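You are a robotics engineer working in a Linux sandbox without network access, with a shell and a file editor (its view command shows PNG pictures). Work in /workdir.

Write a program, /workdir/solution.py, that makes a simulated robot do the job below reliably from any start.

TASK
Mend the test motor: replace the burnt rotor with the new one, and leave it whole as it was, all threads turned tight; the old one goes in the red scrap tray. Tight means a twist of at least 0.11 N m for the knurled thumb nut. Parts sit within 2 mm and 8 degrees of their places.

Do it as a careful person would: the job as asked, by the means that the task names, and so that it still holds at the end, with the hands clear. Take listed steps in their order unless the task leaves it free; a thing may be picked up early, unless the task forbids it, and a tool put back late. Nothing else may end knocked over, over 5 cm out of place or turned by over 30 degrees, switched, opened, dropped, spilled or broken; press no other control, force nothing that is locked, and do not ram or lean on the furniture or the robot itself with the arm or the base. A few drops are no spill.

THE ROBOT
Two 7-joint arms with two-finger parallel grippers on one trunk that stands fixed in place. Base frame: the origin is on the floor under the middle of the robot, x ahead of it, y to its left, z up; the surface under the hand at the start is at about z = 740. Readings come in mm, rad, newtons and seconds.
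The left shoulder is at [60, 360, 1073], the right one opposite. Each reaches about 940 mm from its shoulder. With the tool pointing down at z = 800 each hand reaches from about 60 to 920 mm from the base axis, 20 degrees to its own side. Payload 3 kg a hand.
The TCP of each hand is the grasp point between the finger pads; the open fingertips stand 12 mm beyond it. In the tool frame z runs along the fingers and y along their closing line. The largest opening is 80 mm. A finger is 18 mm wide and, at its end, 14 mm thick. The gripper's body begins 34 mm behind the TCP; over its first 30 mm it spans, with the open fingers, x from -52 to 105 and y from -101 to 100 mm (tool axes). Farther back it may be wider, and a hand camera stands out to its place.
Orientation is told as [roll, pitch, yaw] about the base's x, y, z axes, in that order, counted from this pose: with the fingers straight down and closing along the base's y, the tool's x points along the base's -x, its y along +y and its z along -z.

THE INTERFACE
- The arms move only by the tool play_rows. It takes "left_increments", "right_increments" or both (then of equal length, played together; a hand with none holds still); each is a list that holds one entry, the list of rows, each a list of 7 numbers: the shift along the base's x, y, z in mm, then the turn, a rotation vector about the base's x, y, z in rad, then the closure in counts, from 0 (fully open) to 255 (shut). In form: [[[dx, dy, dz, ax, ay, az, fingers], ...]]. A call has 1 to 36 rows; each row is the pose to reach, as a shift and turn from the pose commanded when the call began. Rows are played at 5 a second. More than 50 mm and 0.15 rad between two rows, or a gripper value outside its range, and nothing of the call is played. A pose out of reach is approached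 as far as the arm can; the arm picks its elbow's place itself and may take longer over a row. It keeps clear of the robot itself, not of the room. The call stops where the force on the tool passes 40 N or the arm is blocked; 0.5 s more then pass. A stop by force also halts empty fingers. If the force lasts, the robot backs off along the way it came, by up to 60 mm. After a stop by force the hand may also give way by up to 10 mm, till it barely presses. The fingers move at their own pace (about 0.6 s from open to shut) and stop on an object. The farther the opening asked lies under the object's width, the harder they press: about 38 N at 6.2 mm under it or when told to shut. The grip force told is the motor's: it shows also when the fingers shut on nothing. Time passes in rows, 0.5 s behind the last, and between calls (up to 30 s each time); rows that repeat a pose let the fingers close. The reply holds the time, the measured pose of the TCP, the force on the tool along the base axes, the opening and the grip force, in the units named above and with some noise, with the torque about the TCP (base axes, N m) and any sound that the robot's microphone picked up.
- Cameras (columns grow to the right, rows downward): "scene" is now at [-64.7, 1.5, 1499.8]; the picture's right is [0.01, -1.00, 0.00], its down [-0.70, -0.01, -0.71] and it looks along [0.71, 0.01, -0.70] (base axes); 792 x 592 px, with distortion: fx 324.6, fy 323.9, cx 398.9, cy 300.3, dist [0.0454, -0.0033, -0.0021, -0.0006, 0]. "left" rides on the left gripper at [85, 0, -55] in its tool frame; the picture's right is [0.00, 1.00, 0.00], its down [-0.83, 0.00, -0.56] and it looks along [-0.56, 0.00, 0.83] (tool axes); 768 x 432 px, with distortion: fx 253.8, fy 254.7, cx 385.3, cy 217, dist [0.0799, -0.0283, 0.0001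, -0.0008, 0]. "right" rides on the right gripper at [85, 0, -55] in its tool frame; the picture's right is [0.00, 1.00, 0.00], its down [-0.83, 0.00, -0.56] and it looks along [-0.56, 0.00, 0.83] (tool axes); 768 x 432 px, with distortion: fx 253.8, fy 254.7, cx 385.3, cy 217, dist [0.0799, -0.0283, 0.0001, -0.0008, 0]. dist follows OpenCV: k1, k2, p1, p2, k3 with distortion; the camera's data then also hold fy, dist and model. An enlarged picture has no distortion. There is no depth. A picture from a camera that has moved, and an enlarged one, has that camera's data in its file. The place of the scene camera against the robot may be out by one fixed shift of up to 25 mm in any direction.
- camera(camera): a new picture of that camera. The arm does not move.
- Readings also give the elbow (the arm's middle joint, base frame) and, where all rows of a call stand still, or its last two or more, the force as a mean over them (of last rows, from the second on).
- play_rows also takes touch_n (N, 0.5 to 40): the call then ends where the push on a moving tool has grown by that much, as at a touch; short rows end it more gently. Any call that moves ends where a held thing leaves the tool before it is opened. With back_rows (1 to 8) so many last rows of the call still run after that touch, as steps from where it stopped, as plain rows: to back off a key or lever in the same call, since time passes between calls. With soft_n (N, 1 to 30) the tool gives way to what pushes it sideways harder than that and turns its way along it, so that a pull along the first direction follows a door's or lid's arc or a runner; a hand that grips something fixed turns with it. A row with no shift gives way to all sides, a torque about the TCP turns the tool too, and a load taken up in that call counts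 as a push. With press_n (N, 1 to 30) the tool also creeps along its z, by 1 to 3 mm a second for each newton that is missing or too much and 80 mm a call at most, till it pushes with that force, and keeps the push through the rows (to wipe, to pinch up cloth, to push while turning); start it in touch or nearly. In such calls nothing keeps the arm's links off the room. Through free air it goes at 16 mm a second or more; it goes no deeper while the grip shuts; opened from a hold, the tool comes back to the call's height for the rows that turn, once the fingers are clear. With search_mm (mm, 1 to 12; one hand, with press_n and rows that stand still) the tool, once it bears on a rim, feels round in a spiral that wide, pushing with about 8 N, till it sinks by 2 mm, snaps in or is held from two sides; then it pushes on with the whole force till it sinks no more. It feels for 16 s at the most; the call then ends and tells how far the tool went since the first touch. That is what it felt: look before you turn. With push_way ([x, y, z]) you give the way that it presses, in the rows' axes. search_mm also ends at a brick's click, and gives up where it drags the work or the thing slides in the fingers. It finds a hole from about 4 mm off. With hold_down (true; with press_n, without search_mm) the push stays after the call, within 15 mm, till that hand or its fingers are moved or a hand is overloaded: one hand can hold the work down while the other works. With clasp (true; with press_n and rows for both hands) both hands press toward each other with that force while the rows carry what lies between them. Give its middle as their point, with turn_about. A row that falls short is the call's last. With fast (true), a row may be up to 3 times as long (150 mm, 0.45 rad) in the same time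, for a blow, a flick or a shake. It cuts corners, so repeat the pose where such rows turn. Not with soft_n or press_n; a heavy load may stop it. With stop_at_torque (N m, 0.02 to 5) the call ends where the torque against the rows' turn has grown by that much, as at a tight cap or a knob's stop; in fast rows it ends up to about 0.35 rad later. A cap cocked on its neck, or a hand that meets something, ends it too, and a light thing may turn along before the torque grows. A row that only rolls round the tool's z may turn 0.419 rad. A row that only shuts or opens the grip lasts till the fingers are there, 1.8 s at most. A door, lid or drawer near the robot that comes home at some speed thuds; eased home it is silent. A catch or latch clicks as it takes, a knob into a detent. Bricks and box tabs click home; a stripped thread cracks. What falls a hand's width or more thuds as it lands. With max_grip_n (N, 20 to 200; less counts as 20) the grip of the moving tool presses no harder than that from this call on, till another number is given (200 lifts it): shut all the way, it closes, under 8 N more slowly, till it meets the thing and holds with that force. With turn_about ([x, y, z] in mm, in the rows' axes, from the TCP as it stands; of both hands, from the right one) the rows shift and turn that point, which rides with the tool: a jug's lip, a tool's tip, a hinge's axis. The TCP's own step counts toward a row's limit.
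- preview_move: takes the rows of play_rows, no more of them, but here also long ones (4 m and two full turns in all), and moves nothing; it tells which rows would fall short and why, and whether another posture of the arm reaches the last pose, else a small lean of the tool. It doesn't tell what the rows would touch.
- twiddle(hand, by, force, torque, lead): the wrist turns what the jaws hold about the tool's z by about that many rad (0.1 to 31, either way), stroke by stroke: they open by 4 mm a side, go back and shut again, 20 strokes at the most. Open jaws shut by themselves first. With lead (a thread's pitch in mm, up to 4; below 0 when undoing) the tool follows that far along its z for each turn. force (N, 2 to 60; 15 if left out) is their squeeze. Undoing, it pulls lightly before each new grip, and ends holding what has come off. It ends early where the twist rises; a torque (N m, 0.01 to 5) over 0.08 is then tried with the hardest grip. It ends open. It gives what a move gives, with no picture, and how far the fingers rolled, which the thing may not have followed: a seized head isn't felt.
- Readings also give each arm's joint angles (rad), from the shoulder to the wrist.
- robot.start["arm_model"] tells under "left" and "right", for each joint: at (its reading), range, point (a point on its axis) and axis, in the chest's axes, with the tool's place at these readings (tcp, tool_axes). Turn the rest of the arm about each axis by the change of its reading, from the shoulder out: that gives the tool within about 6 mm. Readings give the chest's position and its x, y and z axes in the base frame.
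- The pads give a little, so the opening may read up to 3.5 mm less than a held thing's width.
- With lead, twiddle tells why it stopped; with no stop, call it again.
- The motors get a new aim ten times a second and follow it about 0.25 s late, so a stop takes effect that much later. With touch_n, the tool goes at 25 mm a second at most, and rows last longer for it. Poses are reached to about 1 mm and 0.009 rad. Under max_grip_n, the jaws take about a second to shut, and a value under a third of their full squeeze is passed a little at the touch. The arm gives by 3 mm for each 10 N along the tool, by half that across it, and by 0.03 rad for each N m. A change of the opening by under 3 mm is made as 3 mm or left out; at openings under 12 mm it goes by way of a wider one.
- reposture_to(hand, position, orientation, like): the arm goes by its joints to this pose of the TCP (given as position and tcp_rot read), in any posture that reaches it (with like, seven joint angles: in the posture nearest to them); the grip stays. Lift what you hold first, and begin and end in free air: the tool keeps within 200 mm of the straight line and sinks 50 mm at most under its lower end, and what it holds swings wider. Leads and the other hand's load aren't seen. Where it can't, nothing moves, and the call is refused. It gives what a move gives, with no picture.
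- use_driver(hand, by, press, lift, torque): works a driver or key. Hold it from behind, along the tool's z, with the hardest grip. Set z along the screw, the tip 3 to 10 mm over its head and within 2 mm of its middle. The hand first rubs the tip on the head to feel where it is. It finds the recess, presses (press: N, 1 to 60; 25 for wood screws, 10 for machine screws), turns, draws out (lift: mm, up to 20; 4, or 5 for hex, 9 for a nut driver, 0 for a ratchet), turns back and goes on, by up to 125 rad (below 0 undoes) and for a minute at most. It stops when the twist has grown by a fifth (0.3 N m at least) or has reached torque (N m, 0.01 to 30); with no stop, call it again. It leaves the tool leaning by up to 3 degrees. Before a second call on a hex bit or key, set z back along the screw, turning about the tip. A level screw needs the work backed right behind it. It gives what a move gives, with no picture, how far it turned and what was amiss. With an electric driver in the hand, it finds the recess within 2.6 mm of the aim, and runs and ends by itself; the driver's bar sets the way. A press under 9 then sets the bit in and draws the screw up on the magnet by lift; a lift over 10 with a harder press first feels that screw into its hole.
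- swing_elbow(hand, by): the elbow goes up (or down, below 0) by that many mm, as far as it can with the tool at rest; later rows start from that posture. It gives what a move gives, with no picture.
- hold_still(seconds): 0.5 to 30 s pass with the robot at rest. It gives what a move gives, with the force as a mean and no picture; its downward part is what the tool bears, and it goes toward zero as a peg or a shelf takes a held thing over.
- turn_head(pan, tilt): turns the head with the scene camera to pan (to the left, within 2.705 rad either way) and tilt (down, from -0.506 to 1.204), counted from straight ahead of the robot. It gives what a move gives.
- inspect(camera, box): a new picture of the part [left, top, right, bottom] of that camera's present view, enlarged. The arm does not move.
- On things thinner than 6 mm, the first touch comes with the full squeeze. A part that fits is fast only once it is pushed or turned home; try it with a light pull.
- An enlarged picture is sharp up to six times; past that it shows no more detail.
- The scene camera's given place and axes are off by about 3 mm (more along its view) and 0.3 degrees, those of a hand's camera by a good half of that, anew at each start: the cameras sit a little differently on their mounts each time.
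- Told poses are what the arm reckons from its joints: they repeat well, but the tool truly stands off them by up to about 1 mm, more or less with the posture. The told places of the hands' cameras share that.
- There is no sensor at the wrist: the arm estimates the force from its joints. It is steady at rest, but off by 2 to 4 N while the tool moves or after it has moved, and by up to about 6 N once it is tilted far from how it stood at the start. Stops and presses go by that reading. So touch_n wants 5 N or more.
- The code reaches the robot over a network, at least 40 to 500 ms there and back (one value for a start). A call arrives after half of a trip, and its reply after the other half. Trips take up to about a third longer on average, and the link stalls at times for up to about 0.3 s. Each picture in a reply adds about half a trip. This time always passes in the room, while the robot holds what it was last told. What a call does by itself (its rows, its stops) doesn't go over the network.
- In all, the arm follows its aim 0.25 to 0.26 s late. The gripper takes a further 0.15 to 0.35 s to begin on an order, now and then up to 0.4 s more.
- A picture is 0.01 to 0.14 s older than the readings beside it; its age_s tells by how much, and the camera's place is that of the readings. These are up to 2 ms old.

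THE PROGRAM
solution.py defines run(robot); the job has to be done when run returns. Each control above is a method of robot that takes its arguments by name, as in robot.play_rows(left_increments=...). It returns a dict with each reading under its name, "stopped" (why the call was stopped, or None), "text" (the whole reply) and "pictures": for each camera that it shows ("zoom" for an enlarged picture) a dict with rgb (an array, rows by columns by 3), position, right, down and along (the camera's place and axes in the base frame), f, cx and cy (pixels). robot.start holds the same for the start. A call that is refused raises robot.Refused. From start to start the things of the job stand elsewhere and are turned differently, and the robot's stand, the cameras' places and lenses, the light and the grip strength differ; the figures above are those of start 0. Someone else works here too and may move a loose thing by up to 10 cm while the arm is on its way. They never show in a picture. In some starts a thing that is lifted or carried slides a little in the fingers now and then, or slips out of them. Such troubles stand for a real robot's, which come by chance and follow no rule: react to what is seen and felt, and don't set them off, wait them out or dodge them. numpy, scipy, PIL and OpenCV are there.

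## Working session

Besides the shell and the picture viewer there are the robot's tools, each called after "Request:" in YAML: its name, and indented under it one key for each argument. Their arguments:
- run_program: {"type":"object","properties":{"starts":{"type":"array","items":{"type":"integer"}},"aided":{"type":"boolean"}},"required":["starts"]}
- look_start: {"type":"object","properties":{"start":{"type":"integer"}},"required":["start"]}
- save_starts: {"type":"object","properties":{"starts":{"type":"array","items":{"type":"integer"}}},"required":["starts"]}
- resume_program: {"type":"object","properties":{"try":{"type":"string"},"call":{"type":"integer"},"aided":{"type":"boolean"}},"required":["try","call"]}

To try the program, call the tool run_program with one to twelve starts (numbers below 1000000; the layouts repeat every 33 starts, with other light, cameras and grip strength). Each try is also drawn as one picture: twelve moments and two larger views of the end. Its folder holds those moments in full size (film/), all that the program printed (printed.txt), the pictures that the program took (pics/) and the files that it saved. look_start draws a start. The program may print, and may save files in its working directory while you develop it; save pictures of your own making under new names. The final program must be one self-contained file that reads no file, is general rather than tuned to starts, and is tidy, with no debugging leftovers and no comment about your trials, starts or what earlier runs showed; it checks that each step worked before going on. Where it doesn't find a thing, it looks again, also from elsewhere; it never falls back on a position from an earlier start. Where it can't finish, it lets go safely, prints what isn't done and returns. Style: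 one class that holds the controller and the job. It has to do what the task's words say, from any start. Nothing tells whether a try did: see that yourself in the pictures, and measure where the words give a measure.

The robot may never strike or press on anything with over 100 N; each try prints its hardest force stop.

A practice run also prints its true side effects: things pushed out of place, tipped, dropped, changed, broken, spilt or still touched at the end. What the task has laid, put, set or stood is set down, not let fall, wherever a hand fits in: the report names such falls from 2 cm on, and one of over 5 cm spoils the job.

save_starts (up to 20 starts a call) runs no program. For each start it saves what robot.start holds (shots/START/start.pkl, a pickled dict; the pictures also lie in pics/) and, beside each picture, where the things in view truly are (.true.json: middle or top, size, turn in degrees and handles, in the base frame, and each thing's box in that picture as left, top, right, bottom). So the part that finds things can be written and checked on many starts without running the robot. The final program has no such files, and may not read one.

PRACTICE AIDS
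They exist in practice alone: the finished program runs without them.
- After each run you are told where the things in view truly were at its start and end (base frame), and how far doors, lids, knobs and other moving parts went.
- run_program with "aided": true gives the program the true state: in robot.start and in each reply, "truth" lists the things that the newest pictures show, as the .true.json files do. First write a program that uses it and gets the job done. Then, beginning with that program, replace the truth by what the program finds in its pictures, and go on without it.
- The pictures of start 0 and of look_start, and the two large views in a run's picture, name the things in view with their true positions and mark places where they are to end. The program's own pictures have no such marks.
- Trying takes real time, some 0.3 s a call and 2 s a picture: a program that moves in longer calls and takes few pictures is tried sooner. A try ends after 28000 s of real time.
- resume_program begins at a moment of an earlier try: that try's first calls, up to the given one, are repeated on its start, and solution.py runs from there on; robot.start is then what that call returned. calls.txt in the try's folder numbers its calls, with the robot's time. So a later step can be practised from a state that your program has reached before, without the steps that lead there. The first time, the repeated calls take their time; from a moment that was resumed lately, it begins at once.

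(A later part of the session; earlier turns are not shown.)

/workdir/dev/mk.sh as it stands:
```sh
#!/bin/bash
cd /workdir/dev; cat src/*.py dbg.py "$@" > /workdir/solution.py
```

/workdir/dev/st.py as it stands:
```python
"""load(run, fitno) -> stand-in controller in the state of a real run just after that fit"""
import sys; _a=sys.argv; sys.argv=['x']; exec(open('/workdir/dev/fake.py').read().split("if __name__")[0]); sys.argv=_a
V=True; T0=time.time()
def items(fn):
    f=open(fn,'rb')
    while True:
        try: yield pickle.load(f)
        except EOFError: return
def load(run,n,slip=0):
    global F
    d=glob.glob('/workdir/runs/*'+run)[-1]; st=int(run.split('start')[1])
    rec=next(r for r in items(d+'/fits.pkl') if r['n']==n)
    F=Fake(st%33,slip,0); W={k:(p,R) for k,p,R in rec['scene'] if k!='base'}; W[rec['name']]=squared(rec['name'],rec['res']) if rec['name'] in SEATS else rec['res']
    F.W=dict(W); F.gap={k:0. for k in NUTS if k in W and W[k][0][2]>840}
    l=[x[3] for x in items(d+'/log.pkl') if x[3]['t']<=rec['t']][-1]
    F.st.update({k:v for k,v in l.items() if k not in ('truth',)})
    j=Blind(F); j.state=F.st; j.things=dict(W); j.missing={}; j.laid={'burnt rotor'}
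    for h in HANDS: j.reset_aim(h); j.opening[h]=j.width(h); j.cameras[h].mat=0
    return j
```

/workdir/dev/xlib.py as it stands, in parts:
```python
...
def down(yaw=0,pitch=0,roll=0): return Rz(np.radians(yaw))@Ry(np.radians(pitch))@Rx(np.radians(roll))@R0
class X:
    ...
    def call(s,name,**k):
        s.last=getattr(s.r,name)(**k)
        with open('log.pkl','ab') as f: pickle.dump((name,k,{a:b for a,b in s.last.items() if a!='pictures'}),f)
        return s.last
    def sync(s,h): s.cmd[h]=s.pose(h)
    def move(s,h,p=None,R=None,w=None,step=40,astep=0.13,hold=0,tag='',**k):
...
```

```bash
cd /workdir/dev; cp /workdir/solution.py /workdir/dev/bak/final_041.py; cat mkres.py; cat tw.py; tail -4 ../runs/042_start223/calls.txt; tail -2 ../runs/041_start200/calls.txt; grep -l "twiddle" e*.py; grep -h "twist" ../runs/040_start176/log.txt | tr '\n' ';'
```

```text
"""mkres.py RUN fitno 'python code using j' : solution.py that goes on from that moment; prints the call to resume at"""
exec(open('/workdir/dev/st.py').read())
import base64,subprocess
run,n,code=_a[1],int(_a[2]),_a[3]
d=glob.glob('/workdir/runs/*'+run)[-1]; j=load(run,n); recs=[r for r in items(d+'/fits.pkl')]
rec=next(r for r in recs if r['n']==n)
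cams={}
import json
for h in HANDS:
    c=j.cameras[h]; v=[w for r in recs for w in r['views'] if w['hand']==h]
    full=next(w for w in v if len(w['dist'])>2 and w['size'][0]==768 and abs(w['dist'][0])>0)
    lens={k:full[k] for k in('place','axes','focal','middle','dist','size')}
    w=v[-1]; mount=compose(inverse(w['tool']),(w['place'],w['axes'].T))
    cams[h]=dict(lens=lens,told=c.told,mount=mount,mat=w['mat'])
call=[x for x in items(d+'/log.pkl') if x[3]['t']<=rec['t']][-1]
S=dict(things=j.things,cams=cams,arms=j.arms,opening=j.opening)
def plain(x):
    if isinstance(x,np.ndarray): return ('A',x.tolist())
    if isinstance(x,dict): return {k:plain(v) for k,v in x.items()}
    if isinstance(x,(tuple,list)): return [plain(v) for v in x]
    return x.item() if isinstance(x,np.generic) else x
open('/tmp/res.py','w').write('''
def _un(x):
    if isinstance(x,tuple): return np.array(x[1])
    if isinstance(x,dict): return {k:_un(v) for k,v in x.items()}
    return tuple(_un(v) for v in x) if isinstance(x,list) else x
_ST=_un(%r)
class Res(Dbg):
    def arm_model(self,h): return _ST['arms'][h]
    def camera_model(self,h): c=dict(_ST['cams'][h]); c['lens']=SimpleNamespace(**c['lens']); return SimpleNamespace(**c)
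def run(robot):
    j=Res(_Rob(robot)); j.things=dict(_ST['things']); j.missing={}; j.opening=dict(_ST['opening']); j.laid={'burnt rotor'}
    def step(f,*a):
        for _ in range(6):
            if j.attempt(j.tidy_up) and j.attempt(f,*a): return print('done',f.__name__,*a)
    %s
'''%(plain(S),code))
subprocess.run(['./mk.sh','/tmp/res.py']); print('resume',d.split('/')[-1],'call',call[0])
import glob,re,sys,numpy as np
free,slip=[],[]
for d in sorted(glob.glob('/workdir/runs/%s_*'%sys.argv[1])):
    seqs=[];cur=None
    for l in open(d+'/log.txt'):
        if l.startswith('==') :
            if 'screw_on' in l: cur=[]; seqs.append(cur)
            else: cur=None
        m=re.match(r'  twist (\S+) after (\S+)',l)
        if m and cur is not None: cur.append((float(m[1]),float(m[2])))
    for s in seqs:
        if not s: continue
        t,a=np.array(s).T; c=np.cumsum(a)+5.2
        print(d[-7:],'%.0f'%c[-1],' '.join('%d'%round(x*100)+('|' if c0-a0<38.5<=c0 else '') for x,c0,a0 in zip(t,c,a)))
        free+=list(t[(c<37)&(a<2)]); slip+=list(t[(c>41.5)])
for n,x in(('free',free),('slip',slip)):
    x=np.array(x)
    if len(x): print(n,len(x),x.mean().round(3),x.std().round(3),(x>0.11).mean().round(2))
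304 659.1 s play_rows
305 661.9 s play_rows
306 662.8 s swing_elbow
307 664.0 s play_rows
346 788.1 s play_rows
347 789.4 s play_rows
e3.py
e4.py
e5.py
e8.py
  #16 39.4 twist<stroke r 17 [719.5, -36.0, 860.4] [0.002, -0.002, -2.443] F [0.6, 1.4, 1.2] w 16.4 47.6 q2 0.7 q6 -3.068 ;  twist 0.02 after -5.2 sum 33.3;  #19 49.6 twist<stroke r 17 [719.0, -36.6, 861.1] [0.0, 0.0, -2.442] F [1.4, 1.3, 0.9] w 16.4 47.9 q2 0.71 q6 -3.065 ;  twist 0.00 after -5.2 sum 28.1;  #22 59.9 twist<stroke r 17 [719.1, -36.5, 861.1] [0.0, 0.002, -2.436] F [0.7, 0.8, 0.5] w 16.6 48.2 q2 0.716 q6 -3.068 ;  twist 0.03 after -5.2 sum 22.9;  #25 70.1 twist<stroke r 17 [719.3, -36.4, 861.1] [0.0, 0.001, -2.44] F [-0.3, -0.1, 1.2] w 16.8 48.1 q2 0.716 q6 -3.067 ;  twist 0.00 after -5.2 sum 17.7;  #28 80.3 twist<stroke r 17 [719.1, -36.4, 860.8] [0.002, 0.002, -2.437] F [0.4, 0.7, 0.2] w 16.6 48.0 q2 0.71 q6 -3.07 ;  twist 0.02 after -5.2 sum 12.5;  #31 90.6 twist<stroke r 17 [719.4, -36.5, 860.8] [-0.002, 0.002, -2.438] F [-0.8, 0.6, 1.6] w 16.6 47.6 q2 0.735 q6 -3.06 ;  twist 0.02 after -5.2 sum 7.3;  #34 101.0 twist<stroke r 17 [719.7, -36.3, 860.6] [0.0, 0.0, -2.438] F [0.3, 1.1, 0.7] w 16.8 47.8 q2 0.726 q6 -3.065 ;  twist 0.00 after -5.2 sum 2.1;  #53 152.8 twist<stroke r 17 [719.4, -102.6, 860.8] [0.002, 0.003, -2.526] F [0.7, -1.3, 1.5] w 16.4 47.5 q2 0.251 q6 -3.26 ;  twist 0.06 after -5.2 sum 33.3;  #56 163.1 twist<stroke r 17 [719.3, -102.4, 860.4] [0.0, 0.003, -2.527] F [0.9, -1.1, 0.2] w 16.8 47.9 q2 0.255 q6 -3.259 ;  twist 0.02 after -5.2 sum 28.1;  #59 173.3 twist<stroke r 17 [719.3, -102.6, 860.3] [0.002, 0.002, -2.527] F [1.2, 0.0, 1.3] w 16.6 47.9 q2 0.248 q6 -3.26 ;  twist 0.02 after -5.2 sum 22.9;  #62 183.5 twist<stroke r 17 [719.4, -102.6, 860.8] [0.002, 0.004, -2.524] F [0.9,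 -1.3, 1.3] w 16.6 48.0 q2 0.241 q6 -3.269 ;  twist 0.02 after -5.2 sum 17.7;  #65 193.5 twist<stroke r 17 [719.6, -102.6, 860.4] [0.0, 0.0, -2.525] F [0.5, 0.1, 1.1] w 16.8 47.7 q2 0.246 q6 -3.266 ;  twist 0.00 after -5.2 sum 12.5;  #68 203.5 twist<stroke r 17 [719.8, -102.6, 860.7] [0.0, 0.0, -2.525] F [0.3, -0.6, 1.1] w 16.8 47.9 q2 0.25 q6 -3.264 ;  twist 0.01 after -5.2 sum 7.3;  #71 213.7 twist<stroke r 17 [719.7, -102.7, 860.4] [0.002, 0.002, -2.524] F [0.2, 0.1, 1.4] w 16.8 47.8 q2 0.255 q6 -3.26 ;  twist 0.01 after -5.2 sum 2.1;  #197 465.8 twist<start_thread r 17 [719.9, -36.3, 860.2] [-0.002, -0.007, -1.365] F [0.0, -2.2, 5.4] w 16.8 48.2 q2 -0.408 q6 1.639 ;  #207 490.0 twist<stroke r 17 [720.3, -36.8, 859.9] [-0.004, -0.002, -1.361] F [0.0, 0.6, 1.0] w 16.8 48.3 q2 -0.281 q6 1.686 ;  twist -0.02 after 5.2 sum 10.4;  #210 500.1 twist<stroke r 17 [720.3, -36.3, 859.7] [-0.002, 0.002, -1.36] F [-0.6, 0.7, 1.4] w 16.6 48.2 q2 -0.288 q6 1.681 ;  twist -0.01 after 5.2 sum 15.6;  #213 510.2 twist<stroke r 17 [720.4, -36.5, 859.6] [-0.003, -0.003, -1.36] F [-0.8, -0.4, 0.9] w 16.6 47.4 q2 -0.298 q6 1.679 ;  twist -0.02 after 5.2 sum 20.8;  #216 520.5 twist<stroke r 17 [720.4, -36.7, 859.5] [-0.003, -0.002, -1.365] F [-0.7, -0.4, 1.3] w 16.8 48.1 q2 -0.305 q6 1.681 ;  twist 0.00 after 5.2 sum 26.0;  #219 530.6 twist<stroke r 17 [720.7, -36.8, 859.7] [-0.005, 0.002, -1.361] F [-1.4, 1.4, -0.2] w 16.8 47.6 q2 -0.305 q6 1.674 ;  twist 0.06 after 5.2 sum 31.2;  #222 540.7 twist<stroke r 16 [720.3, -36.7, 859.9] [-0.005, -0.002, -0.95] F [-2.2, -0.2, 1.5] w 16.4 47.9 q2 -0.237 q6 1.299 ;  twist -0.08 after 4.8 sum 36.0;  #225 548.7 twist<stroke r 7 [720.8, -36.8, 860.4] [0.009, -0.002, 2.899] F [0.1, -2.5, 1.1] w 16.4 47.6 q2 0.449 q6 -2.234 ;  twist -0.04 after 0.9 sum 36.9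;  #228 554.8 twist<stroke r 6 [720.5, -36.9, 860.4] [0.004, -0.002, 3.03] F [-0.5, 2.1, 1.0] w 16.4 47.5 q2 0.473 q6 -2.358 ;  twist 0.01 after 0.8 sum 37.7;  #231 560.8 twist<stroke r 7 [721.0, -36.9, 860.5] [0.009, -0.002, 2.642] F [0.8, -1.2, 1.2] w 16.4 47.8 q2 0.408 q6 -1.998 ;  twist 0.02 after 1.2 sum 38.9;  #234 566.8 twist<stroke r 7 [721.3, -37.0, 860.5] [0.007, -0.003, 2.771] F [1.2, -1.0, 1.3] w 16.4 47.8 q2 0.431 q6 -2.119 ;  twist 0.07 after 1.1 sum 40.0;  #237 572.7 twist<stroke r 7 [721.1, -37.1, 860.4] [0.003, -0.003, 2.904] F [0.1, -0.6, 0.9] w 16.6 48.2 q2 0.452 q6 -2.243 ;  twist 0.10 after 0.9 sum 40.9;  #240 578.6 twist<stroke r 6 [720.9, -37.0, 860.7] [0.004, -0.003, 3.034] F [0.7, 0.5, 0.5] w 16.4 47.6 q2 0.475 q6 -2.363 ;  twist 0.15 after 0.8 sum 41.8;  #243 584.5 twist<stroke r 7 [720.4, -37.1, 860.4] [0.004, 0.004, 2.641] F [0.9, -1.3, 1.3] w 16.6 48.6 q2 0.407 q6 -1.995 ;  twist 0.07 after 1.2 sum 42.5;  #246 590.5 twist<stroke r 7 [721.1, -37.1, 860.1] [0.005, 0.0, 2.771] F [0.3, -2.6, 1.6] w 16.6 48.0 q2 0.429 q6 -2.117 ;  twist 0.17 after 1.1 sum 42.5;  #249 596.5 twist<stroke r 7 [721.0, -36.9, 860.0] [0.004, 0.0, 2.904] F [0.9, -2.3, 3.0] w 16.4 47.6 q2 0.452 q6 -2.239 ;  twist 0.21 after 0.9 sum 42.5;  #269 636.0 twist<start_thread r 17 [720.0, -102.6, 860.2] [-0.002, -0.003, -1.447] F [-0.3, -2.6, 4.3] w 16.6 48.3 q2 -0.557 q6 1.552 ;  #279 660.7 twist<stroke r 17 [719.4, -102.5, 860.9] [0.0, -0.002, -1.443] F [1.3, -2.0, 1.5] w 16.6 48.2 q2 -0.208 q6 1.716 ;  twist -0.05 after 5.2 sum 10.4;  #282 671.0 twist<stroke r 17 [719.2, -102.9, 860.2] [0.0, 0.002, -1.445] F [0.1, 0.0, 0.9] w 16.6 47.8 q2 -0.202 q6 1.716 ;  twist -0.08 after 5.2 sum 15.6;  #285 681.2 twist<stroke r 17 [719.4, -103.0, 860.5] [0.0, 0.0, -1.441] F [-1.1, -1.0, 2.1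] w 16.8 47.9 q2 -0.202 q6 1.714 ;  twist -0.03 after 5.2 sum 20.8;  #288 691.4 twist<stroke r 17 [719.1, -102.6, 861.1] [0.002, -0.002, -1.445] F [0.5, -3.1, 1.5] w 16.8 48.1 q2 -0.223 q6 1.71 ;  twist -0.01 after 5.2 sum 26.0;  #291 701.8 twist<stroke r 17 [719.4, -103.0, 860.8] [0.0, 0.0, -1.444] F [0.0, -2.1, 3.6] w 16.4 47.5 q2 -0.216 q6 1.71 ;  twist 0.00 after 5.2 sum 31.2;  #294 711.8 twist<stroke r 16 [719.0, -102.5, 860.5] [-0.005, -0.004, -1.028] F [0.7, -0.9, 2.3] w 16.6 48.0 q2 -0.157 q6 1.328 ;  twist 0.05 after 4.8 sum 36.0;  #297 719.6 twist<stroke r 7 [718.9, -102.8, 861.5] [0.003, 0.002, 2.815] F [0.4, -1.9, 1.8] w 16.4 47.6 q2 0.546 q6 -2.173 ;  twist 0.15 after 0.9 sum 36.9;  #300 725.6 twist<stroke r 6 [719.2, -102.5, 861.5] [0.005, 0.004, 2.946] F [-0.1, -1.1, 2.3] w 16.6 48.3 q2 0.56 q6 -2.295 ;  twist 0.16 after 0.8 sum 37.7;  #303 731.7 twist<stroke r 7 [719.0, -102.9, 860.7] [0.002, -0.002, 2.561] F [1.4, -2.3, 1.9] w 16.4 47.7 q2 0.492 q6 -1.95 ;  twist 0.04 after 1.2 sum 38.9;  #306 737.7 twist<stroke r 7 [718.8, -102.7, 860.9] [0.002, 0.0, 2.686] F [0.0, -1.3, 1.6] w 16.4 48.4 q2 0.527 q6 -2.056 ;  twist -0.01 after 1.1 sum 40.0;  #309 743.9 twist<stroke r 7 [719.4, -102.8, 861.2] [0.004, -0.002, 2.819] F [0.6, -2.9, 2.4] w 16.6 48.0 q2 0.541 q6 -2.183 ;  twist 0.06 after 0.9 sum 40.9;  #312 750.1 twist<stroke r 6 [719.6, -102.8, 860.8] [0.002, -0.002, 2.953] F [1.0, -1.8, 0.9] w 16.4 47.9 q2 0.557 q6 -2.311 ;  twist 0.20 after 0.8 sum 41.8;  #315 755.9 twist<stroke r 7 [718.6, -102.3, 860.6] [0.002, 0.002, 2.562] F [-1.2, -1.0, 1.2] w 16.4 48.0 q2 0.508 q6 -1.939 ;  twist -0.01 after 1.2 sum 42.5;  #318 762.2 twist<stroke r 7 [719.2, -102.6, 861.2] [0.002, 0.002, 2.686] F [-0.7, -1.1, 1.6] w 16.4 47.8 q2 0.52 q6 -2.058 ;  twist 0.00 after 1.1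 sum 42.5;  #321 768.2 twist<stroke r 7 [718.7, -102.9, 860.9] [-0.001, 0.005, 2.817] F [1.9, -1.6, 2.0] w 16.6 47.8 q2 0.536 q6 -2.18 ;  twist 0.11 after 0.9 sum 42.5;  #324 774.3 twist<stroke r 6 [718.9, -102.7, 861.2] [0.002, -0.002, 2.953] F [-0.7, -2.1, 1.6] w 16.4 47.6 q2 0.576 q6 -2.3 ;  twist 0.27 after 0.8 sum 42.5;  #327 780.1 twist<stroke r 7 [718.7, -102.6, 861.0] [-0.002, 0.002, 2.557] F [0.4, -0.7, 2.5] w 16.4 47.8 q2 0.501 q6 -1.939 ;  twist -0.10 after 1.2 sum 42.5;  #330 786.5 twist<stroke r 7 [719.2, -103.0, 860.8] [0.002, 0.0, 2.688] F [1.9, -2.1, 2.5] w 16.4 48.2 q2 0.515 q6 -2.063 ;  twist 0.06 after 1.1 sum 42.5;  #333 792.3 twist<stroke r 7 [719.0, -102.7, 861.3] [0.001, 0.0, 2.819] F [0.0, -1.8, 1.5] w 16.6 48.5 q2 0.559 q6 -2.175 ;  twist 0.17 after 0.9 sum 42.5;
```

```bash
cd /workdir/dev; cat > /tmp/tq.py <<'E'
def run(robot):
    x=X(robot); x.show=lambda *a,**k:None
    r=robot.camera(camera='scene'); T=[t for t in r['truth'] if 'centre' in t]
    h='right'; x.move(h,[700,-100,1080],down(0),w=27)
    def nuts():
        r=robot.camera(camera=h); return [t for t in r['truth'] if 'thumb' in t['name'] and 'centre' in t]
    x.move(h,[700,-30,980],down(0))
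    for n in nuts():
        c=np.array(n['centre'],float)
        yaw=lambda:[t['yaw'] for t in nuts() if np.linalg.norm(np.array(t['centre'])-c)<10]
        x.move(h,c+[0,0,60],down(60),w=27); x.move(h,c+[0,0,12],step=10); x.move(h,w=0,hold=3)
        print('nut',c,'yaw',yaw(),'w',x.last[h+'_gripper_width'],x.last[h+'_gripper_force'])
        t0=x.call('hold_still',seconds=1)[h+'_wrist_torque'][2]; out=[]
        for k in range(1,13):
            x.move(h,R=down(60-2.5*k)); t=x.call('hold_still',seconds=0.5)[h+'_wrist_torque'][2]
            out.append('%.1f:%.2f:%s'%(np.degrees(x.last[h+'_tcp_rot'][2]),t-t0,yaw()))
        print('  hand yaw:twist:nut yaw',' '.join(out))
        x.move(h,w=27,hold=3); print('  open',round(x.call('hold_still',seconds=1)[h+'_wrist_torque'][2]-t0,2),yaw())
        for tq in (0.11,0.2,0.3):
            l=x.call('twiddle',hand=h,by=1.5,torque=tq,lead=0.8,force=40); x.sync(h)
            print('  twiddle',tq,l['stopped'],[s for s in l['text'].split('\n') if 'rad' in s and 'joint' not in s][:1],yaw())
        x.move(h,c+[0,0,60],w=27,step=15)
E
cat xlib.py /tmp/tq.py > ../solution.py
```

```text
(no output)
```

Request:
resume_program:
  try: "042_start223"
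  call: 307
  aided: true

```text
start 223: the program ran to its end; ended at 813 s after 106 calls; force stops 0; side effects: none; picture: runs/043_start223/film.png
truly, at the start (base frame, mm): motor frame middle [720.0, -20.0, 798.0], turned 90.0 degrees; field stator middle [720.0, -20.0, 793.0], turned 90.0 degrees; new rotor middle [912.0, -160.0, 754.0], turned -52.0 degrees; bearing bridge middle [720.0, -20.0, 827.0], turned 90.0 degrees; knurled thumb nut middle [720.0, -53.0, 848.0], turned 90.0 degrees; knurled thumb nut middle [720.0, 13.0, 848.0], turned 90.0 degrees; burnt rotor middle [720.0, -20.0, 798.0], turned 90.0 degrees; red scrap tray top [720.0, 205.0, 743.0], turned 90.0 degrees; leaflet middle [513.0, -143.0, 873.0], turned 88.0 degrees; rotor holder middle [720.0, -200.0, 748.0], turned 90.0 degrees; red scrap tray middle [720.0, 205.0, 760.0], turned 90.0 degrees
truly, at the end (base frame, mm): motor frame middle [720.0, -20.0, 798.0], turned 89.0 degrees; field stator middle [721.0, -20.0, 793.0], turned 88.0 degrees; new rotor middle [720.0, -20.0, 798.0], turned -174.0 degrees; bearing bridge middle [720.0, -20.0, 827.0], turned 89.0 degrees; knurled thumb nut middle [720.0, -53.0, 848.0], turned -63.0 degrees; knurled thumb nut middle [720.0, 13.0, 848.0], turned 85.0 degrees; burnt rotor middle [715.0, 204.0, 758.0], turned 179.0 degrees; red scrap tray top [720.0, 205.0, 743.0], turned 90.0 degrees; red scrap tray middle [720.0, 205.0, 760.0], turned 90.0 degrees; leaflet middle [513.0, -143.0, 873.0], turned 88.0 degrees; rotor holder middle [720.0, -200.0, 748.0], turned 90.0 degrees
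nut [720. -53. 848.] yaw [-63.0] w 16.5 48.5
  hand yaw:twist:nut yaw 57.7:0.18:[-63.0] 55.5:0.14:[-63.0] 52.8:0.07:[-63.0] 50.4:0.09:[-63.0] 47.7:0.06:[-63.0] 45.3:0.13:[-63.0] 42.8:0.28:[-63.0] 40.5:0.23:[-63.0] 38.2:0.13:[-63.0] 35.5:0.21:[-63.0] 33.1:0.22:[-63.0] 30.7:0.19:[-63.0]
  open -0.04 [-63.0]
  twiddle 0.11 the twist at the wrist rose to the torque asked for [] [-54.0]
  twiddle 0.2 the twist at the wrist rose to the torque asked for [] [-62.0]
  twiddle 0.3 None [] [-63.0]
nut [720.  13. 848.] yaw [87.0] w 16.9 47.7
  hand yaw:twist:nut yaw 57.6:0.07:[86.0] 55.2:0.04:[86.0] 52.7:0.12:[86.0] 50.0:0.05:[86.0] 47.3:0.04:[86.0] 44.9:0.04:[86.0] 42.7:0.24:[86.0] 40.3:0.14:[86.0] 37.8:0.05:[86.0] 35.3:0.17:[85.0] 32.8:0.22:[85.0] 30.5:0.19:[85.0]
  open 0.01 [85.0]
  twiddle 0.11 the twist at the wrist rose to the torque asked for [] [86.0]
  twiddle 0.2 the twist at the wrist rose to the torque asked for [] [85.0]
  twiddle 0.3 None [] [85.0]
```

```bash
cd /workdir/dev; cat src/*.py > ../solution.py; md5sum ../solution.py bak/final_041.py
```

```text
a68e2109fc92df0d1680de6cca3002af  ../solution.py
a68e2109fc92df0d1680de6cca3002af  bak/final_041.py
```

Request:
run_program:
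  starts: [224,225,226,227,228,229,230,231,232,233,234,235]

```text
start 224: the program ran to its end; ended at 744 s after 317 calls; force stops 0; side effects: none; picture: runs/044_start224/film.png
truly, at the start (base frame, mm): motor frame middle [770.0, -70.0, 798.0], turned 90.0 degrees; field stator middle [770.0, -70.0, 793.0], turned 90.0 degrees; new rotor middle [833.0, -232.0, 754.0], turned -131.0 degrees; bearing bridge middle [770.0, -70.0, 827.0], turned 90.0 degrees; knurled thumb nut middle [770.0, -103.0, 848.0], turned 90.0 degrees; knurled thumb nut middle [770.0, -37.0, 848.0], turned 90.0 degrees; burnt rotor middle [770.0, -70.0, 798.0], turned 90.0 degrees; red scrap tray top [770.0, 155.0, 743.0], turned 90.0 degrees; leaflet middle [533.0, -113.0, 873.0], turned 92.0 degrees; rotor holder middle [770.0, -250.0, 748.0], turned 90.0 degrees; red scrap tray middle [770.0, 155.0, 760.0], turned 90.0 degrees
truly, at the end (base frame, mm): motor frame middle [770.0, -70.0, 798.0], turned 89.0 degrees; field stator middle [770.0, -70.0, 793.0], turned 89.0 degrees; new rotor middle [770.0, -70.0, 798.0], turned 176.0 degrees; bearing bridge middle [770.0, -70.0, 827.0], turned 89.0 degrees; knurled thumb nut middle [770.0, -103.0, 848.0], turned -64.0 degrees; knurled thumb nut middle [770.0, -37.0, 848.0], turned -124.0 degrees; burnt rotor middle [773.0, 155.0, 758.0], turned -1.0 degrees; red scrap tray top [770.0, 155.0, 743.0], turned 90.0 degrees; rotor holder middle [770.0, -250.0, 748.0], turned 90.0 degrees; leaflet middle [533.0, -113.0, 873.0], turned 92.0 degrees
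Trouble: the left nut is not where it was
The motor is mended.

start 225: the program ran to its end; ended at 743 s after 323 calls; force stops 0; side effects: none; picture: runs/044_start225/film.png
truly, at the start (base frame, mm): motor frame middle [720.0, -70.0, 798.0], turned 90.0 degrees; field stator middle [720.0, -70.0, 793.0], turned 90.0 degrees; new rotor middle [831.0, -136.0, 754.0], turned -71.0 degrees; bearing bridge middle [720.0, -70.0, 827.0], turned 90.0 degrees; knurled thumb nut middle [720.0, -103.0, 848.0], turned 90.0 degrees; knurled thumb nut middle [720.0, -37.0, 848.0], turned 90.0 degrees; burnt rotor middle [720.0, -70.0, 798.0], turned 90.0 degrees; red scrap tray top [720.0, 155.0, 743.0], turned 90.0 degrees; leaflet middle [494.0, -131.0, 873.0], turned 90.0 degrees; red scrap tray middle [720.0, 155.0, 760.0], turned 90.0 degrees; rotor holder middle [720.0, -250.0, 748.0], turned 90.0 degrees
truly, at the end (base frame, mm): motor frame middle [720.0, -70.0, 798.0], turned 90.0 degrees; field stator middle [720.0, -69.0, 793.0], turned 89.0 degrees; new rotor middle [720.0, -70.0, 798.0], turned -176.0 degrees; bearing bridge middle [720.0, -69.0, 827.0], turned 90.0 degrees; knurled thumb nut middle [720.0, -103.0, 848.0], turned -66.0 degrees; knurled thumb nut middle [720.0, -37.0, 848.0], turned -140.0 degrees; burnt rotor middle [715.0, 161.0, 758.0], turned -62.0 degrees; red scrap tray top [720.0, 155.0, 743.0], turned 90.0 degrees; rotor holder middle [720.0, -250.0, 748.0], turned 90.0 degrees; leaflet middle [494.0, -131.0, 873.0], turned 90.0 degrees
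The motor is mended.

start 226: the program ran to its end; ended at 762 s after 307 calls; force stops 0; side effects: none; picture: runs/044_start226/film.png
truly, at the start (base frame, mm): motor frame middle [720.0, -70.0, 798.0], turned 90.0 degrees; field stator middle [720.0, -70.0, 793.0], turned 90.0 degrees; new rotor middle [643.0, -295.0, 754.0], turned -7.0 degrees; bearing bridge middle [720.0, -70.0, 827.0], turned 90.0 degrees; knurled thumb nut middle [720.0, -103.0, 848.0], turned 90.0 degrees; knurled thumb nut middle [720.0, -37.0, 848.0], turned 90.0 degrees; burnt rotor middle [720.0, -70.0, 798.0], turned 90.0 degrees; red scrap tray top [720.0, 155.0, 743.0], turned 90.0 degrees; leaflet middle [476.0, -201.0, 873.0], turned 88.0 degrees; red scrap tray middle [720.0, 155.0, 760.0], turned 90.0 degrees; rotor holder middle [720.0, -250.0, 748.0], turned 90.0 degrees
truly, at the end (base frame, mm): motor frame middle [720.0, -70.0, 798.0], turned 89.0 degrees; field stator middle [719.0, -70.0, 793.0], turned 88.0 degrees; new rotor middle [720.0, -70.0, 798.0], turned -166.0 degrees; bearing bridge middle [719.0, -70.0, 827.0], turned 90.0 degrees; knurled thumb nut middle [720.0, -103.0, 848.0], turned -48.0 degrees; knurled thumb nut middle [720.0, -37.0, 848.0], turned -149.0 degrees; burnt rotor middle [710.0, 172.0, 758.0], turned -61.0 degrees; red scrap tray top [720.0, 155.0, 743.0], turned 90.0 degrees; leaflet middle [476.0, -201.0, 873.0], turned 88.0 degrees; rotor holder middle [720.0, -250.0, 748.0], turned 90.0 degrees
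Trouble: the burnt rotor is not where it was
The motor is mended.

start 227: the program ran to its end; ended at 675 s after 309 calls; force stops 0; side effects: none; picture: runs/044_start227/film.png
truly, at the start (base frame, mm): motor frame middle [770.0, -120.0, 798.0], turned 90.0 degrees; field stator middle [770.0, -120.0, 793.0], turned 90.0 degrees; new rotor middle [700.0, -262.0, 755.0], turned -90.0 degrees; bearing bridge middle [770.0, -120.0, 827.0], turned 90.0 degrees; knurled thumb nut middle [770.0, -153.0, 848.0], turned 90.0 degrees; knurled thumb nut middle [770.0, -87.0, 848.0], turned 90.0 degrees; burnt rotor middle [770.0, -120.0, 798.0], turned 90.0 degrees; red scrap tray top [770.0, 105.0, 743.0], turned 90.0 degrees; leaflet middle [519.0, -114.0, 873.0], turned 90.0 degrees; red scrap tray middle [770.0, 105.0, 760.0], turned 90.0 degrees; rotor holder middle [767.0, -277.0, 748.0], turned 68.0 degrees
truly, at the end (base frame, mm): motor frame middle [770.0, -120.0, 798.0], turned 89.0 degrees; field stator middle [770.0, -120.0, 793.0], turned 89.0 degrees; new rotor middle [770.0, -120.0, 798.0], turned 176.0 degrees; bearing bridge middle [770.0, -120.0, 827.0], turned 89.0 degrees; knurled thumb nut middle [770.0, -153.0, 848.0], turned -48.0 degrees; knurled thumb nut middle [770.0, -87.0, 848.0], turned -168.0 degrees; burnt rotor middle [754.0, 133.0, 758.0], turned -63.0 degrees; red scrap tray top [770.0, 105.0, 743.0], turned 90.0 degrees; rotor holder middle [767.0, -277.0, 748.0], turned 68.0 degrees; leaflet middle [519.0, -114.0, 873.0], turned 90.0 degrees
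Trouble: the burnt rotor is not where it was
The motor is mended.

start 228: the program ran to its end; ended at 777 s after 363 calls; force stops 0; side effects: none; picture: runs/044_start228/film.png
truly, at the start (base frame, mm): motor frame middle [720.0, -20.0, 798.0], turned 90.0 degrees; field stator middle [720.0, -20.0, 793.0], turned 90.0 degrees; new rotor middle [695.0, -130.0, 754.0], turned 67.0 degrees; bearing bridge middle [720.0, -20.0, 827.0], turned 90.0 degrees; knurled thumb nut middle [720.0, -53.0, 848.0], turned 90.0 degrees; knurled thumb nut middle [720.0, 13.0, 848.0], turned 90.0 degrees; burnt rotor middle [720.0, -20.0, 798.0], turned 90.0 degrees; red scrap tray top [720.0, 205.0, 743.0], turned 90.0 degrees; leaflet middle [491.0, -14.0, 873.0], turned 90.0 degrees; rotor holder middle [720.0, -200.0, 748.0], turned 90.0 degrees; red scrap tray middle [720.0, 205.0, 760.0], turned 90.0 degrees
truly, at the end (base frame, mm): motor frame middle [720.0, -20.0, 798.0], turned 89.0 degrees; field stator middle [719.0, -20.0, 793.0], turned 87.0 degrees; new rotor middle [720.0, -20.0, 798.0], turned 178.0 degrees; bearing bridge middle [720.0, -20.0, 827.0], turned 89.0 degrees; knurled thumb nut middle [720.0, -53.0, 848.0], turned -40.0 degrees; knurled thumb nut middle [720.0, 13.0, 848.0], turned 46.0 degrees; burnt rotor middle [721.0, 204.0, 758.0], turned 179.0 degrees; red scrap tray top [720.0, 205.0, 743.0], turned 90.0 degrees; red scrap tray middle [720.0, 205.0, 760.0], turned 90.0 degrees; rotor holder middle [719.0, -205.0, 748.0], turned 89.0 degrees
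Trouble: the new rotor has not gone home
The motor is mended.

start 229: the program ran to its end; ended at 726 s after 333 calls; force stops 0; side effects: none; picture: runs/044_start229/film.png
truly, at the start (base frame, mm): motor frame middle [720.0, 30.0, 798.0], turned 90.0 degrees; field stator middle [720.0, 30.0, 793.0], turned 90.0 degrees; new rotor middle [646.0, 31.0, 754.0], turned -126.0 degrees; bearing bridge middle [720.0, 30.0, 827.0], turned 90.0 degrees; knurled thumb nut middle [720.0, -3.0, 848.0], turned 90.0 degrees; knurled thumb nut middle [720.0, 63.0, 848.0], turned 90.0 degrees; burnt rotor middle [720.0, 30.0, 798.0], turned 90.0 degrees; red scrap tray top [720.0, 255.0, 743.0], turned 90.0 degrees; leaflet middle [477.0, 31.0, 873.0], turned 91.0 degrees; rotor holder middle [720.0, -150.0, 748.0], turned 90.0 degrees; red scrap tray middle [720.0, 255.0, 760.0], turned 90.0 degrees
truly, at the end (base frame, mm): motor frame middle [720.0, 30.0, 798.0], turned 89.0 degrees; field stator middle [721.0, 30.0, 793.0], turned 89.0 degrees; new rotor middle [720.0, 29.0, 798.0], turned -58.0 degrees; bearing bridge middle [720.0, 30.0, 827.0], turned 89.0 degrees; knurled thumb nut middle [720.0, -3.0, 848.0], turned -47.0 degrees; knurled thumb nut middle [720.0, 63.0, 848.0], turned -169.0 degrees; burnt rotor middle [722.0, 254.0, 758.0], turned 0.0 degrees; red scrap tray top [720.0, 255.0, 743.0], turned 90.0 degrees; red scrap tray middle [720.0, 255.0, 760.0], turned 90.0 degrees
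The motor is mended.

start 230: the program ran to its end; ended at 817 s after 366 calls; force stops 0; side effects: none; picture: runs/044_start230/film.png
truly, at the start (base frame, mm): motor frame middle [770.0, -20.0, 798.0], turned 90.0 degrees; field stator middle [770.0, -20.0, 793.0], turned 90.0 degrees; new rotor middle [789.0, 98.0, 754.0], turned -62.0 degrees; bearing bridge middle [770.0, -20.0, 827.0], turned 90.0 degrees; knurled thumb nut middle [770.0, -53.0, 848.0], turned 90.0 degrees; knurled thumb nut middle [770.0, 13.0, 848.0], turned 90.0 degrees; burnt rotor middle [770.0, -20.0, 798.0], turned 90.0 degrees; red scrap tray top [770.0, 205.0, 743.0], turned 90.0 degrees; leaflet middle [560.0, -134.0, 873.0], turned 85.0 degrees; rotor holder middle [770.0, -200.0, 748.0], turned 90.0 degrees; red scrap tray middle [770.0, 205.0, 760.0], turned 90.0 degrees
truly, at the end (base frame, mm): motor frame middle [770.0, -20.0, 798.0], turned 89.0 degrees; field stator middle [770.0, -20.0, 793.0], turned 89.0 degrees; new rotor middle [770.0, -20.0, 798.0], turned -179.0 degrees; bearing bridge middle [770.0, -19.0, 827.0], turned 90.0 degrees; knurled thumb nut middle [770.0, -53.0, 848.0], turned -61.0 degrees; knurled thumb nut middle [770.0, 13.0, 848.0], turned -151.0 degrees; burnt rotor middle [777.0, 205.0, 758.0], turned -1.0 degrees; red scrap tray top [770.0, 205.0, 743.0], turned 90.0 degrees; leaflet middle [560.0, -134.0, 873.0], turned 85.0 degrees; red scrap tray middle [770.0, 205.0, 760.0], turned 90.0 degrees; rotor holder middle [770.0, -200.0, 748.0], turned 90.0 degrees
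Trouble: the new rotor sits askew in the fingers
The motor is mended.

start 231: the program ran to its end; ended at 757 s after 348 calls; force stops 0; side effects: none; picture: runs/044_start231/film.png
truly, at the start (base frame, mm): motor frame middle [720.0, -120.0, 798.0], turned 90.0 degrees; field stator middle [720.0, -120.0, 793.0], turned 90.0 degrees; new rotor middle [621.0, -62.0, 754.0], turned 28.0 degrees; bearing bridge middle [720.0, -120.0, 827.0], turned 90.0 degrees; knurled thumb nut middle [720.0, -153.0, 848.0], turned 90.0 degrees; knurled thumb nut middle [720.0, -87.0, 848.0], turned 90.0 degrees; burnt rotor middle [720.0, -120.0, 798.0], turned 90.0 degrees; red scrap tray top [720.0, 105.0, 743.0], turned 90.0 degrees; leaflet middle [474.0, -123.0, 873.0], turned 91.0 degrees; red scrap tray middle [720.0, 105.0, 760.0], turned 90.0 degrees; rotor holder middle [720.0, -300.0, 748.0], turned 90.0 degrees
truly, at the end (base frame, mm): motor frame middle [720.0, -120.0, 798.0], turned 89.0 degrees; field stator middle [721.0, -121.0, 793.0], turned 88.0 degrees; new rotor middle [720.0, -121.0, 798.0], turned 17.0 degrees; bearing bridge middle [720.0, -121.0, 827.0], turned 88.0 degrees; knurled thumb nut middle [720.0, -153.0, 848.0], turned -46.0 degrees; knurled thumb nut middle [720.0, -87.0, 848.0], turned -172.0 degrees; burnt rotor middle [701.0, 135.0, 758.0], turned -62.0 degrees; red scrap tray top [720.0, 105.0, 743.0], turned 90.0 degrees; rotor holder middle [720.0, -300.0, 748.0], turned 90.0 degrees; leaflet middle [474.0, -123.0, 873.0], turned 91.0 degrees
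Trouble: the burnt rotor is not where it was
Trouble: the right nut has slipped from the fingers
The motor is mended.

start 232: the program ran to its end; ended at 928 s after 386 calls; force stops 0; side effects: none; picture: runs/044_start232/film.png
truly, at the start (base frame, mm): motor frame middle [770.0, -20.0, 798.0], turned 90.0 degrees; field stator middle [770.0, -20.0, 793.0], turned 90.0 degrees; new rotor middle [684.0, -229.0, 754.0], turned -38.0 degrees; bearing bridge middle [770.0, -20.0, 827.0], turned 90.0 degrees; knurled thumb nut middle [770.0, -53.0, 848.0], turned 90.0 degrees; knurled thumb nut middle [770.0, 13.0, 848.0], turned 90.0 degrees; burnt rotor middle [770.0, -20.0, 798.0], turned 90.0 degrees; red scrap tray top [770.0, 205.0, 743.0], turned 90.0 degrees; leaflet middle [519.0, -17.0, 873.0], turned 89.0 degrees; red scrap tray middle [770.0, 205.0, 760.0], turned 90.0 degrees; rotor holder middle [770.0, -200.0, 748.0], turned 90.0 degrees
truly, at the end (base frame, mm): motor frame middle [770.0, -20.0, 798.0], turned 90.0 degrees; field stator middle [770.0, -19.0, 793.0], turned 89.0 degrees; new rotor middle [770.0, -20.0, 798.0], turned 177.0 degrees; bearing bridge middle [770.0, -19.0, 827.0], turned 89.0 degrees; knurled thumb nut middle [770.0, -53.0, 848.0], turned -56.0 degrees; knurled thumb nut middle [770.0, 13.0, 848.0], turned -146.0 degrees; burnt rotor middle [773.0, 207.0, 758.0], turned -1.0 degrees; red scrap tray top [770.0, 205.0, 743.0], turned 90.0 degrees; red scrap tray middle [770.0, 205.0, 760.0], turned 90.0 degrees; rotor holder middle [770.0, -200.0, 748.0], turned 90.0 degrees
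Trouble: the bridge is not where it was
Trouble: the right nut has slipped from the fingers
The motor is mended.

start 233: the program ran to its end; ended at 660 s after 315 calls; force stops 0; side effects: none; picture: runs/044_start233/film.png
truly, at the start (base frame, mm): motor frame middle [720.0, -20.0, 798.0], turned 90.0 degrees; field stator middle [720.0, -20.0, 793.0], turned 90.0 degrees; new rotor middle [752.0, -127.0, 755.0], turned -79.0 degrees; bearing bridge middle [720.0, -20.0, 827.0], turned 90.0 degrees; knurled thumb nut middle [720.0, -53.0, 848.0], turned 90.0 degrees; knurled thumb nut middle [720.0, 13.0, 848.0], turned 90.0 degrees; burnt rotor middle [720.0, -20.0, 798.0], turned 90.0 degrees; red scrap tray top [720.0, 205.0, 743.0], turned 90.0 degrees; leaflet middle [478.0, -57.0, 873.0], turned 91.0 degrees; red scrap tray middle [720.0, 205.0, 760.0], turned 90.0 degrees; rotor holder middle [823.0, -112.0, 748.0], turned 99.0 degrees
truly, at the end (base frame, mm): motor frame middle [720.0, -20.0, 798.0], turned 89.0 degrees; field stator middle [720.0, -20.0, 793.0], turned 89.0 degrees; new rotor middle [720.0, -20.0, 798.0], turned -174.0 degrees; bearing bridge middle [720.0, -21.0, 827.0], turned 89.0 degrees; knurled thumb nut middle [720.0, -53.0, 848.0], turned -48.0 degrees; knurled thumb nut middle [720.0, 13.0, 848.0], turned -162.0 degrees; burnt rotor middle [719.0, 209.0, 758.0], turned 117.0 degrees; red scrap tray top [720.0, 205.0, 743.0], turned 90.0 degrees; red scrap tray middle [720.0, 205.0, 760.0], turned 90.0 degrees
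The motor is mended.

start 234: the program ran to its end; ended at 699 s after 314 calls; force stops 0; side effects: none; picture: runs/044_start234/film.png
truly, at the start (base frame, mm): motor frame middle [720.0, 30.0, 798.0], turned 90.0 degrees; field stator middle [720.0, 30.0, 793.0], turned 90.0 degrees; new rotor middle [649.0, -158.0, 754.0], turned 171.0 degrees; bearing bridge middle [720.0, 30.0, 827.0], turned 90.0 degrees; knurled thumb nut middle [720.0, -3.0, 848.0], turned 90.0 degrees; knurled thumb nut middle [720.0, 63.0, 848.0], turned 90.0 degrees; burnt rotor middle [720.0, 30.0, 798.0], turned 90.0 degrees; red scrap tray top [720.0, 255.0, 743.0], turned 90.0 degrees; leaflet middle [479.0, 50.0, 873.0], turned 90.0 degrees; rotor holder middle [720.0, -150.0, 748.0], turned 90.0 degrees; red scrap tray middle [720.0, 255.0, 760.0], turned 90.0 degrees
truly, at the end (base frame, mm): motor frame middle [720.0, 30.0, 798.0], turned 90.0 degrees; field stator middle [720.0, 30.0, 793.0], turned 88.0 degrees; new rotor middle [720.0, 30.0, 798.0], turned 131.0 degrees; bearing bridge middle [720.0, 30.0, 827.0], turned 89.0 degrees; knurled thumb nut middle [720.0, -3.0, 848.0], turned -45.0 degrees; knurled thumb nut middle [720.0, 63.0, 848.0], turned -165.0 degrees; burnt rotor middle [717.0, 254.0, 758.0], turned 180.0 degrees; red scrap tray top [720.0, 255.0, 743.0], turned 90.0 degrees; red scrap tray middle [720.0, 255.0, 760.0], turned 90.0 degrees
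The motor is mended.

start 235: the program ran to its end; ended at 652 s after 306 calls; force stops 0; side effects: none; picture: runs/044_start235/film.png
truly, at the start (base frame, mm): motor frame middle [720.0, -20.0, 798.0], turned 90.0 degrees; field stator middle [720.0, -20.0, 793.0], turned 90.0 degrees; new rotor middle [640.0, -121.0, 754.0], turned -108.0 degrees; bearing bridge middle [720.0, -20.0, 827.0], turned 90.0 degrees; knurled thumb nut middle [720.0, -53.0, 848.0], turned 90.0 degrees; knurled thumb nut middle [720.0, 13.0, 848.0], turned 90.0 degrees; burnt rotor middle [720.0, -20.0, 798.0], turned 90.0 degrees; red scrap tray top [720.0, 205.0, 743.0], turned 90.0 degrees; red scrap tray middle [720.0, 205.0, 760.0], turned 90.0 degrees; rotor holder middle [720.0, -200.0, 748.0], turned 90.0 degrees; leaflet middle [476.0, -20.0, 873.0], turned 90.0 degrees
truly, at the end (base frame, mm): motor frame middle [720.0, -20.0, 798.0], turned 90.0 degrees; field stator middle [720.0, -20.0, 793.0], turned 89.0 degrees; new rotor middle [720.0, -20.0, 798.0], turned -159.0 degrees; bearing bridge middle [720.0, -20.0, 827.0], turned 89.0 degrees; knurled thumb nut middle [720.0, -53.0, 848.0], turned -42.0 degrees; knurled thumb nut middle [720.0, 13.0, 848.0], turned -171.0 degrees; burnt rotor middle [725.0, 196.0, 758.0], turned 117.0 degrees; red scrap tray top [720.0, 205.0, 743.0], turned 90.0 degrees; red scrap tray middle [720.0, 205.0, 760.0], turned 90.0 degrees; rotor holder middle [720.0, -200.0, 748.0], turned 90.0 degrees
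The motor is mended.
```

View /workdir/runs/044_start228/film.png

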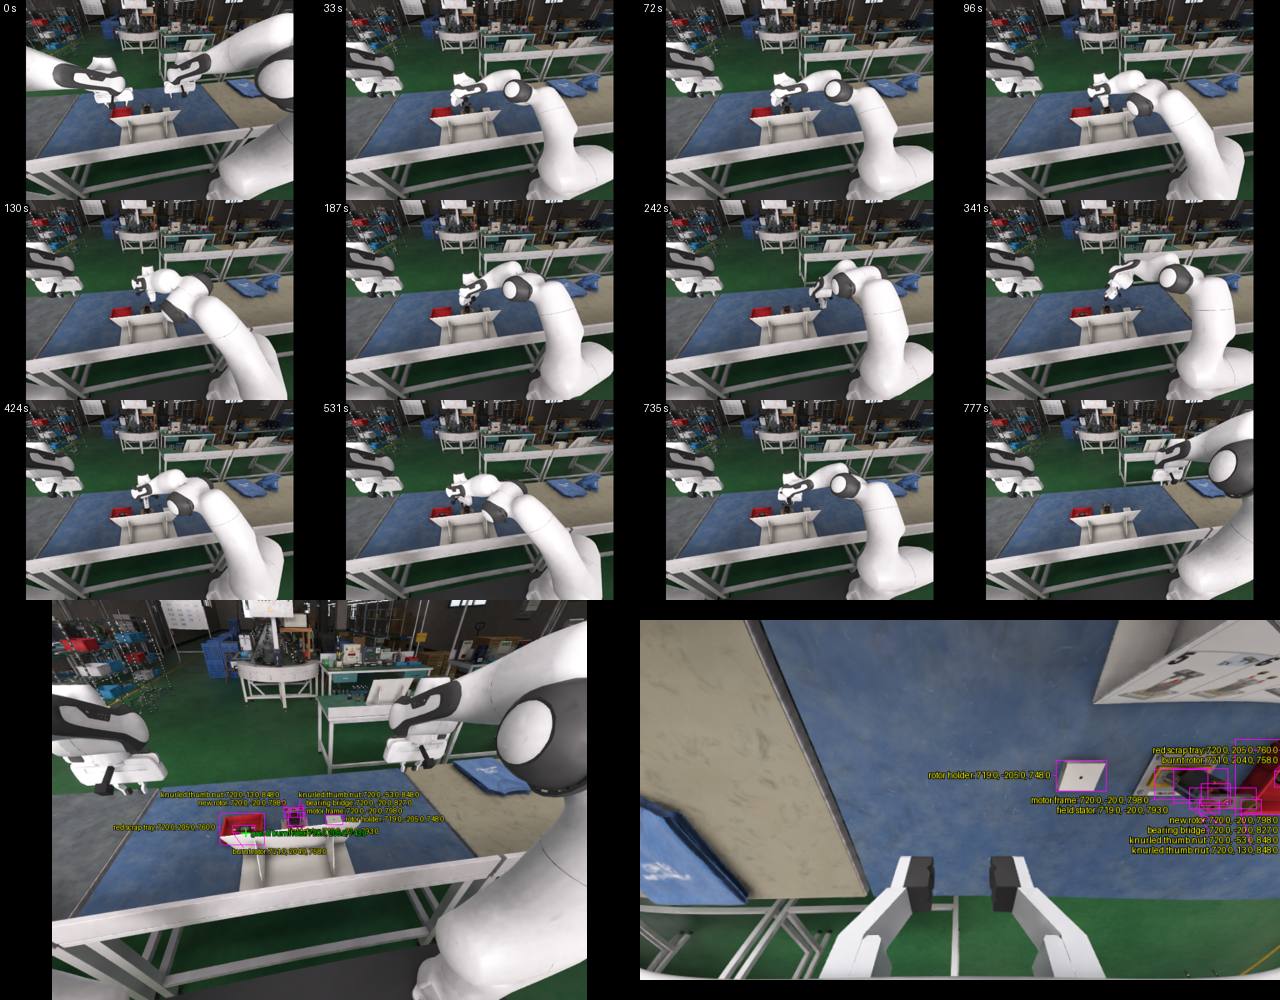

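```bash
cd /workdir/dev; cat > /tmp/tq.py <<'E'
def run(robot):
    x=X(robot); x.show=lambda *a,**k:None
    h='right'; x.move(h,[700,-100,1080],down(0),w=27)
    def nuts():
        r=robot.camera(camera=h); return [t for t in r['truth'] if 'thumb' in t['name'] and 'centre' in t]
    x.move(h,[700,-30,980],down(0))
    for n in nuts():
        c=np.array(n['centre'],float)
        yaw=lambda:[t['yaw'] for t in nuts() if np.linalg.norm(np.array(t['centre'])-c)<10]
        x.move(h,c+[0,0,60],down(60),w=27); x.move(h,c+[0,0,12],step=10); x.move(h,w=0,hold=3)
        t0=x.call('hold_still',seconds=1)[h+'_wrist_torque'][2]; out=[]
        print('nut',c,'yaw',yaw())
        for k in range(1,13):
            x.move(h,R=down(60-2.5*k),hold=2); out.append('%.2f'%(x.last[h+'_wrist_torque'][2]-t0))
        print('  twist',' '.join(out),'yaw',yaw())
        x.move(h,w=27,hold=3); print('  open',round(x.call('hold_still',seconds=1)[h+'_wrist_torque'][2]-t0,2))
        x.move(h,c+[0,0,60],w=27,step=15)
E
cat xlib.py /tmp/tq.py > ../solution.py; tail -1 ../runs/044_start228/calls.txt
```

```text
363 777.2 s play_rows
```

Request:
resume_program:
  try: "044_start228"
  call: 363
  aided: true

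```text
start 228: the program ran to its end; ended at 838 s after 45 calls; force stops 0; side effects: none; picture: runs/045_start228/film.png
truly, at the start (base frame, mm): motor frame middle [720.0, -20.0, 798.0], turned 90.0 degrees; field stator middle [720.0, -20.0, 793.0], turned 90.0 degrees; new rotor middle [695.0, -130.0, 754.0], turned 67.0 degrees; bearing bridge middle [720.0, -20.0, 827.0], turned 90.0 degrees; knurled thumb nut middle [720.0, -53.0, 848.0], turned 90.0 degrees; knurled thumb nut middle [720.0, 13.0, 848.0], turned 90.0 degrees; burnt rotor middle [720.0, -20.0, 798.0], turned 90.0 degrees; red scrap tray top [720.0, 205.0, 743.0], turned 90.0 degrees; leaflet middle [491.0, -14.0, 873.0], turned 90.0 degrees; rotor holder middle [720.0, -200.0, 748.0], turned 90.0 degrees; red scrap tray middle [720.0, 205.0, 760.0], turned 90.0 degrees
truly, at the end (base frame, mm): motor frame middle [720.0, -20.0, 798.0], turned 89.0 degrees; field stator middle [719.0, -20.0, 793.0], turned 87.0 degrees; new rotor middle [720.0, -20.0, 798.0], turned 179.0 degrees; bearing bridge middle [720.0, -20.0, 827.0], turned 89.0 degrees; knurled thumb nut middle [720.0, -53.0, 848.0], turned -40.0 degrees; knurled thumb nut middle [720.0, 13.0, 848.0], turned 45.0 degrees; burnt rotor middle [721.0, 204.0, 758.0], turned 179.0 degrees; red scrap tray top [720.0, 205.0, 743.0], turned 90.0 degrees; leaflet middle [491.0, -14.0, 873.0], turned 90.0 degrees; red scrap tray middle [720.0, 205.0, 760.0], turned 90.0 degrees; rotor holder middle [719.0, -205.0, 748.0], turned 89.0 degrees
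nut [720. -53. 848.] yaw [-40.0]
  twist 0.15 0.21 0.12 0.20 0.01 0.01 -0.03 -0.04 0.08 0.21 0.20 0.15 yaw [-40.0]
  open -0.16
nut [720.  13. 848.] yaw [46.0]
  twist 0.22 0.36 0.32 0.31 0.24 0.09 0.07 -0.02 0.03 0.00 -0.02 0.21 yaw [45.0]
  open 0.05
```

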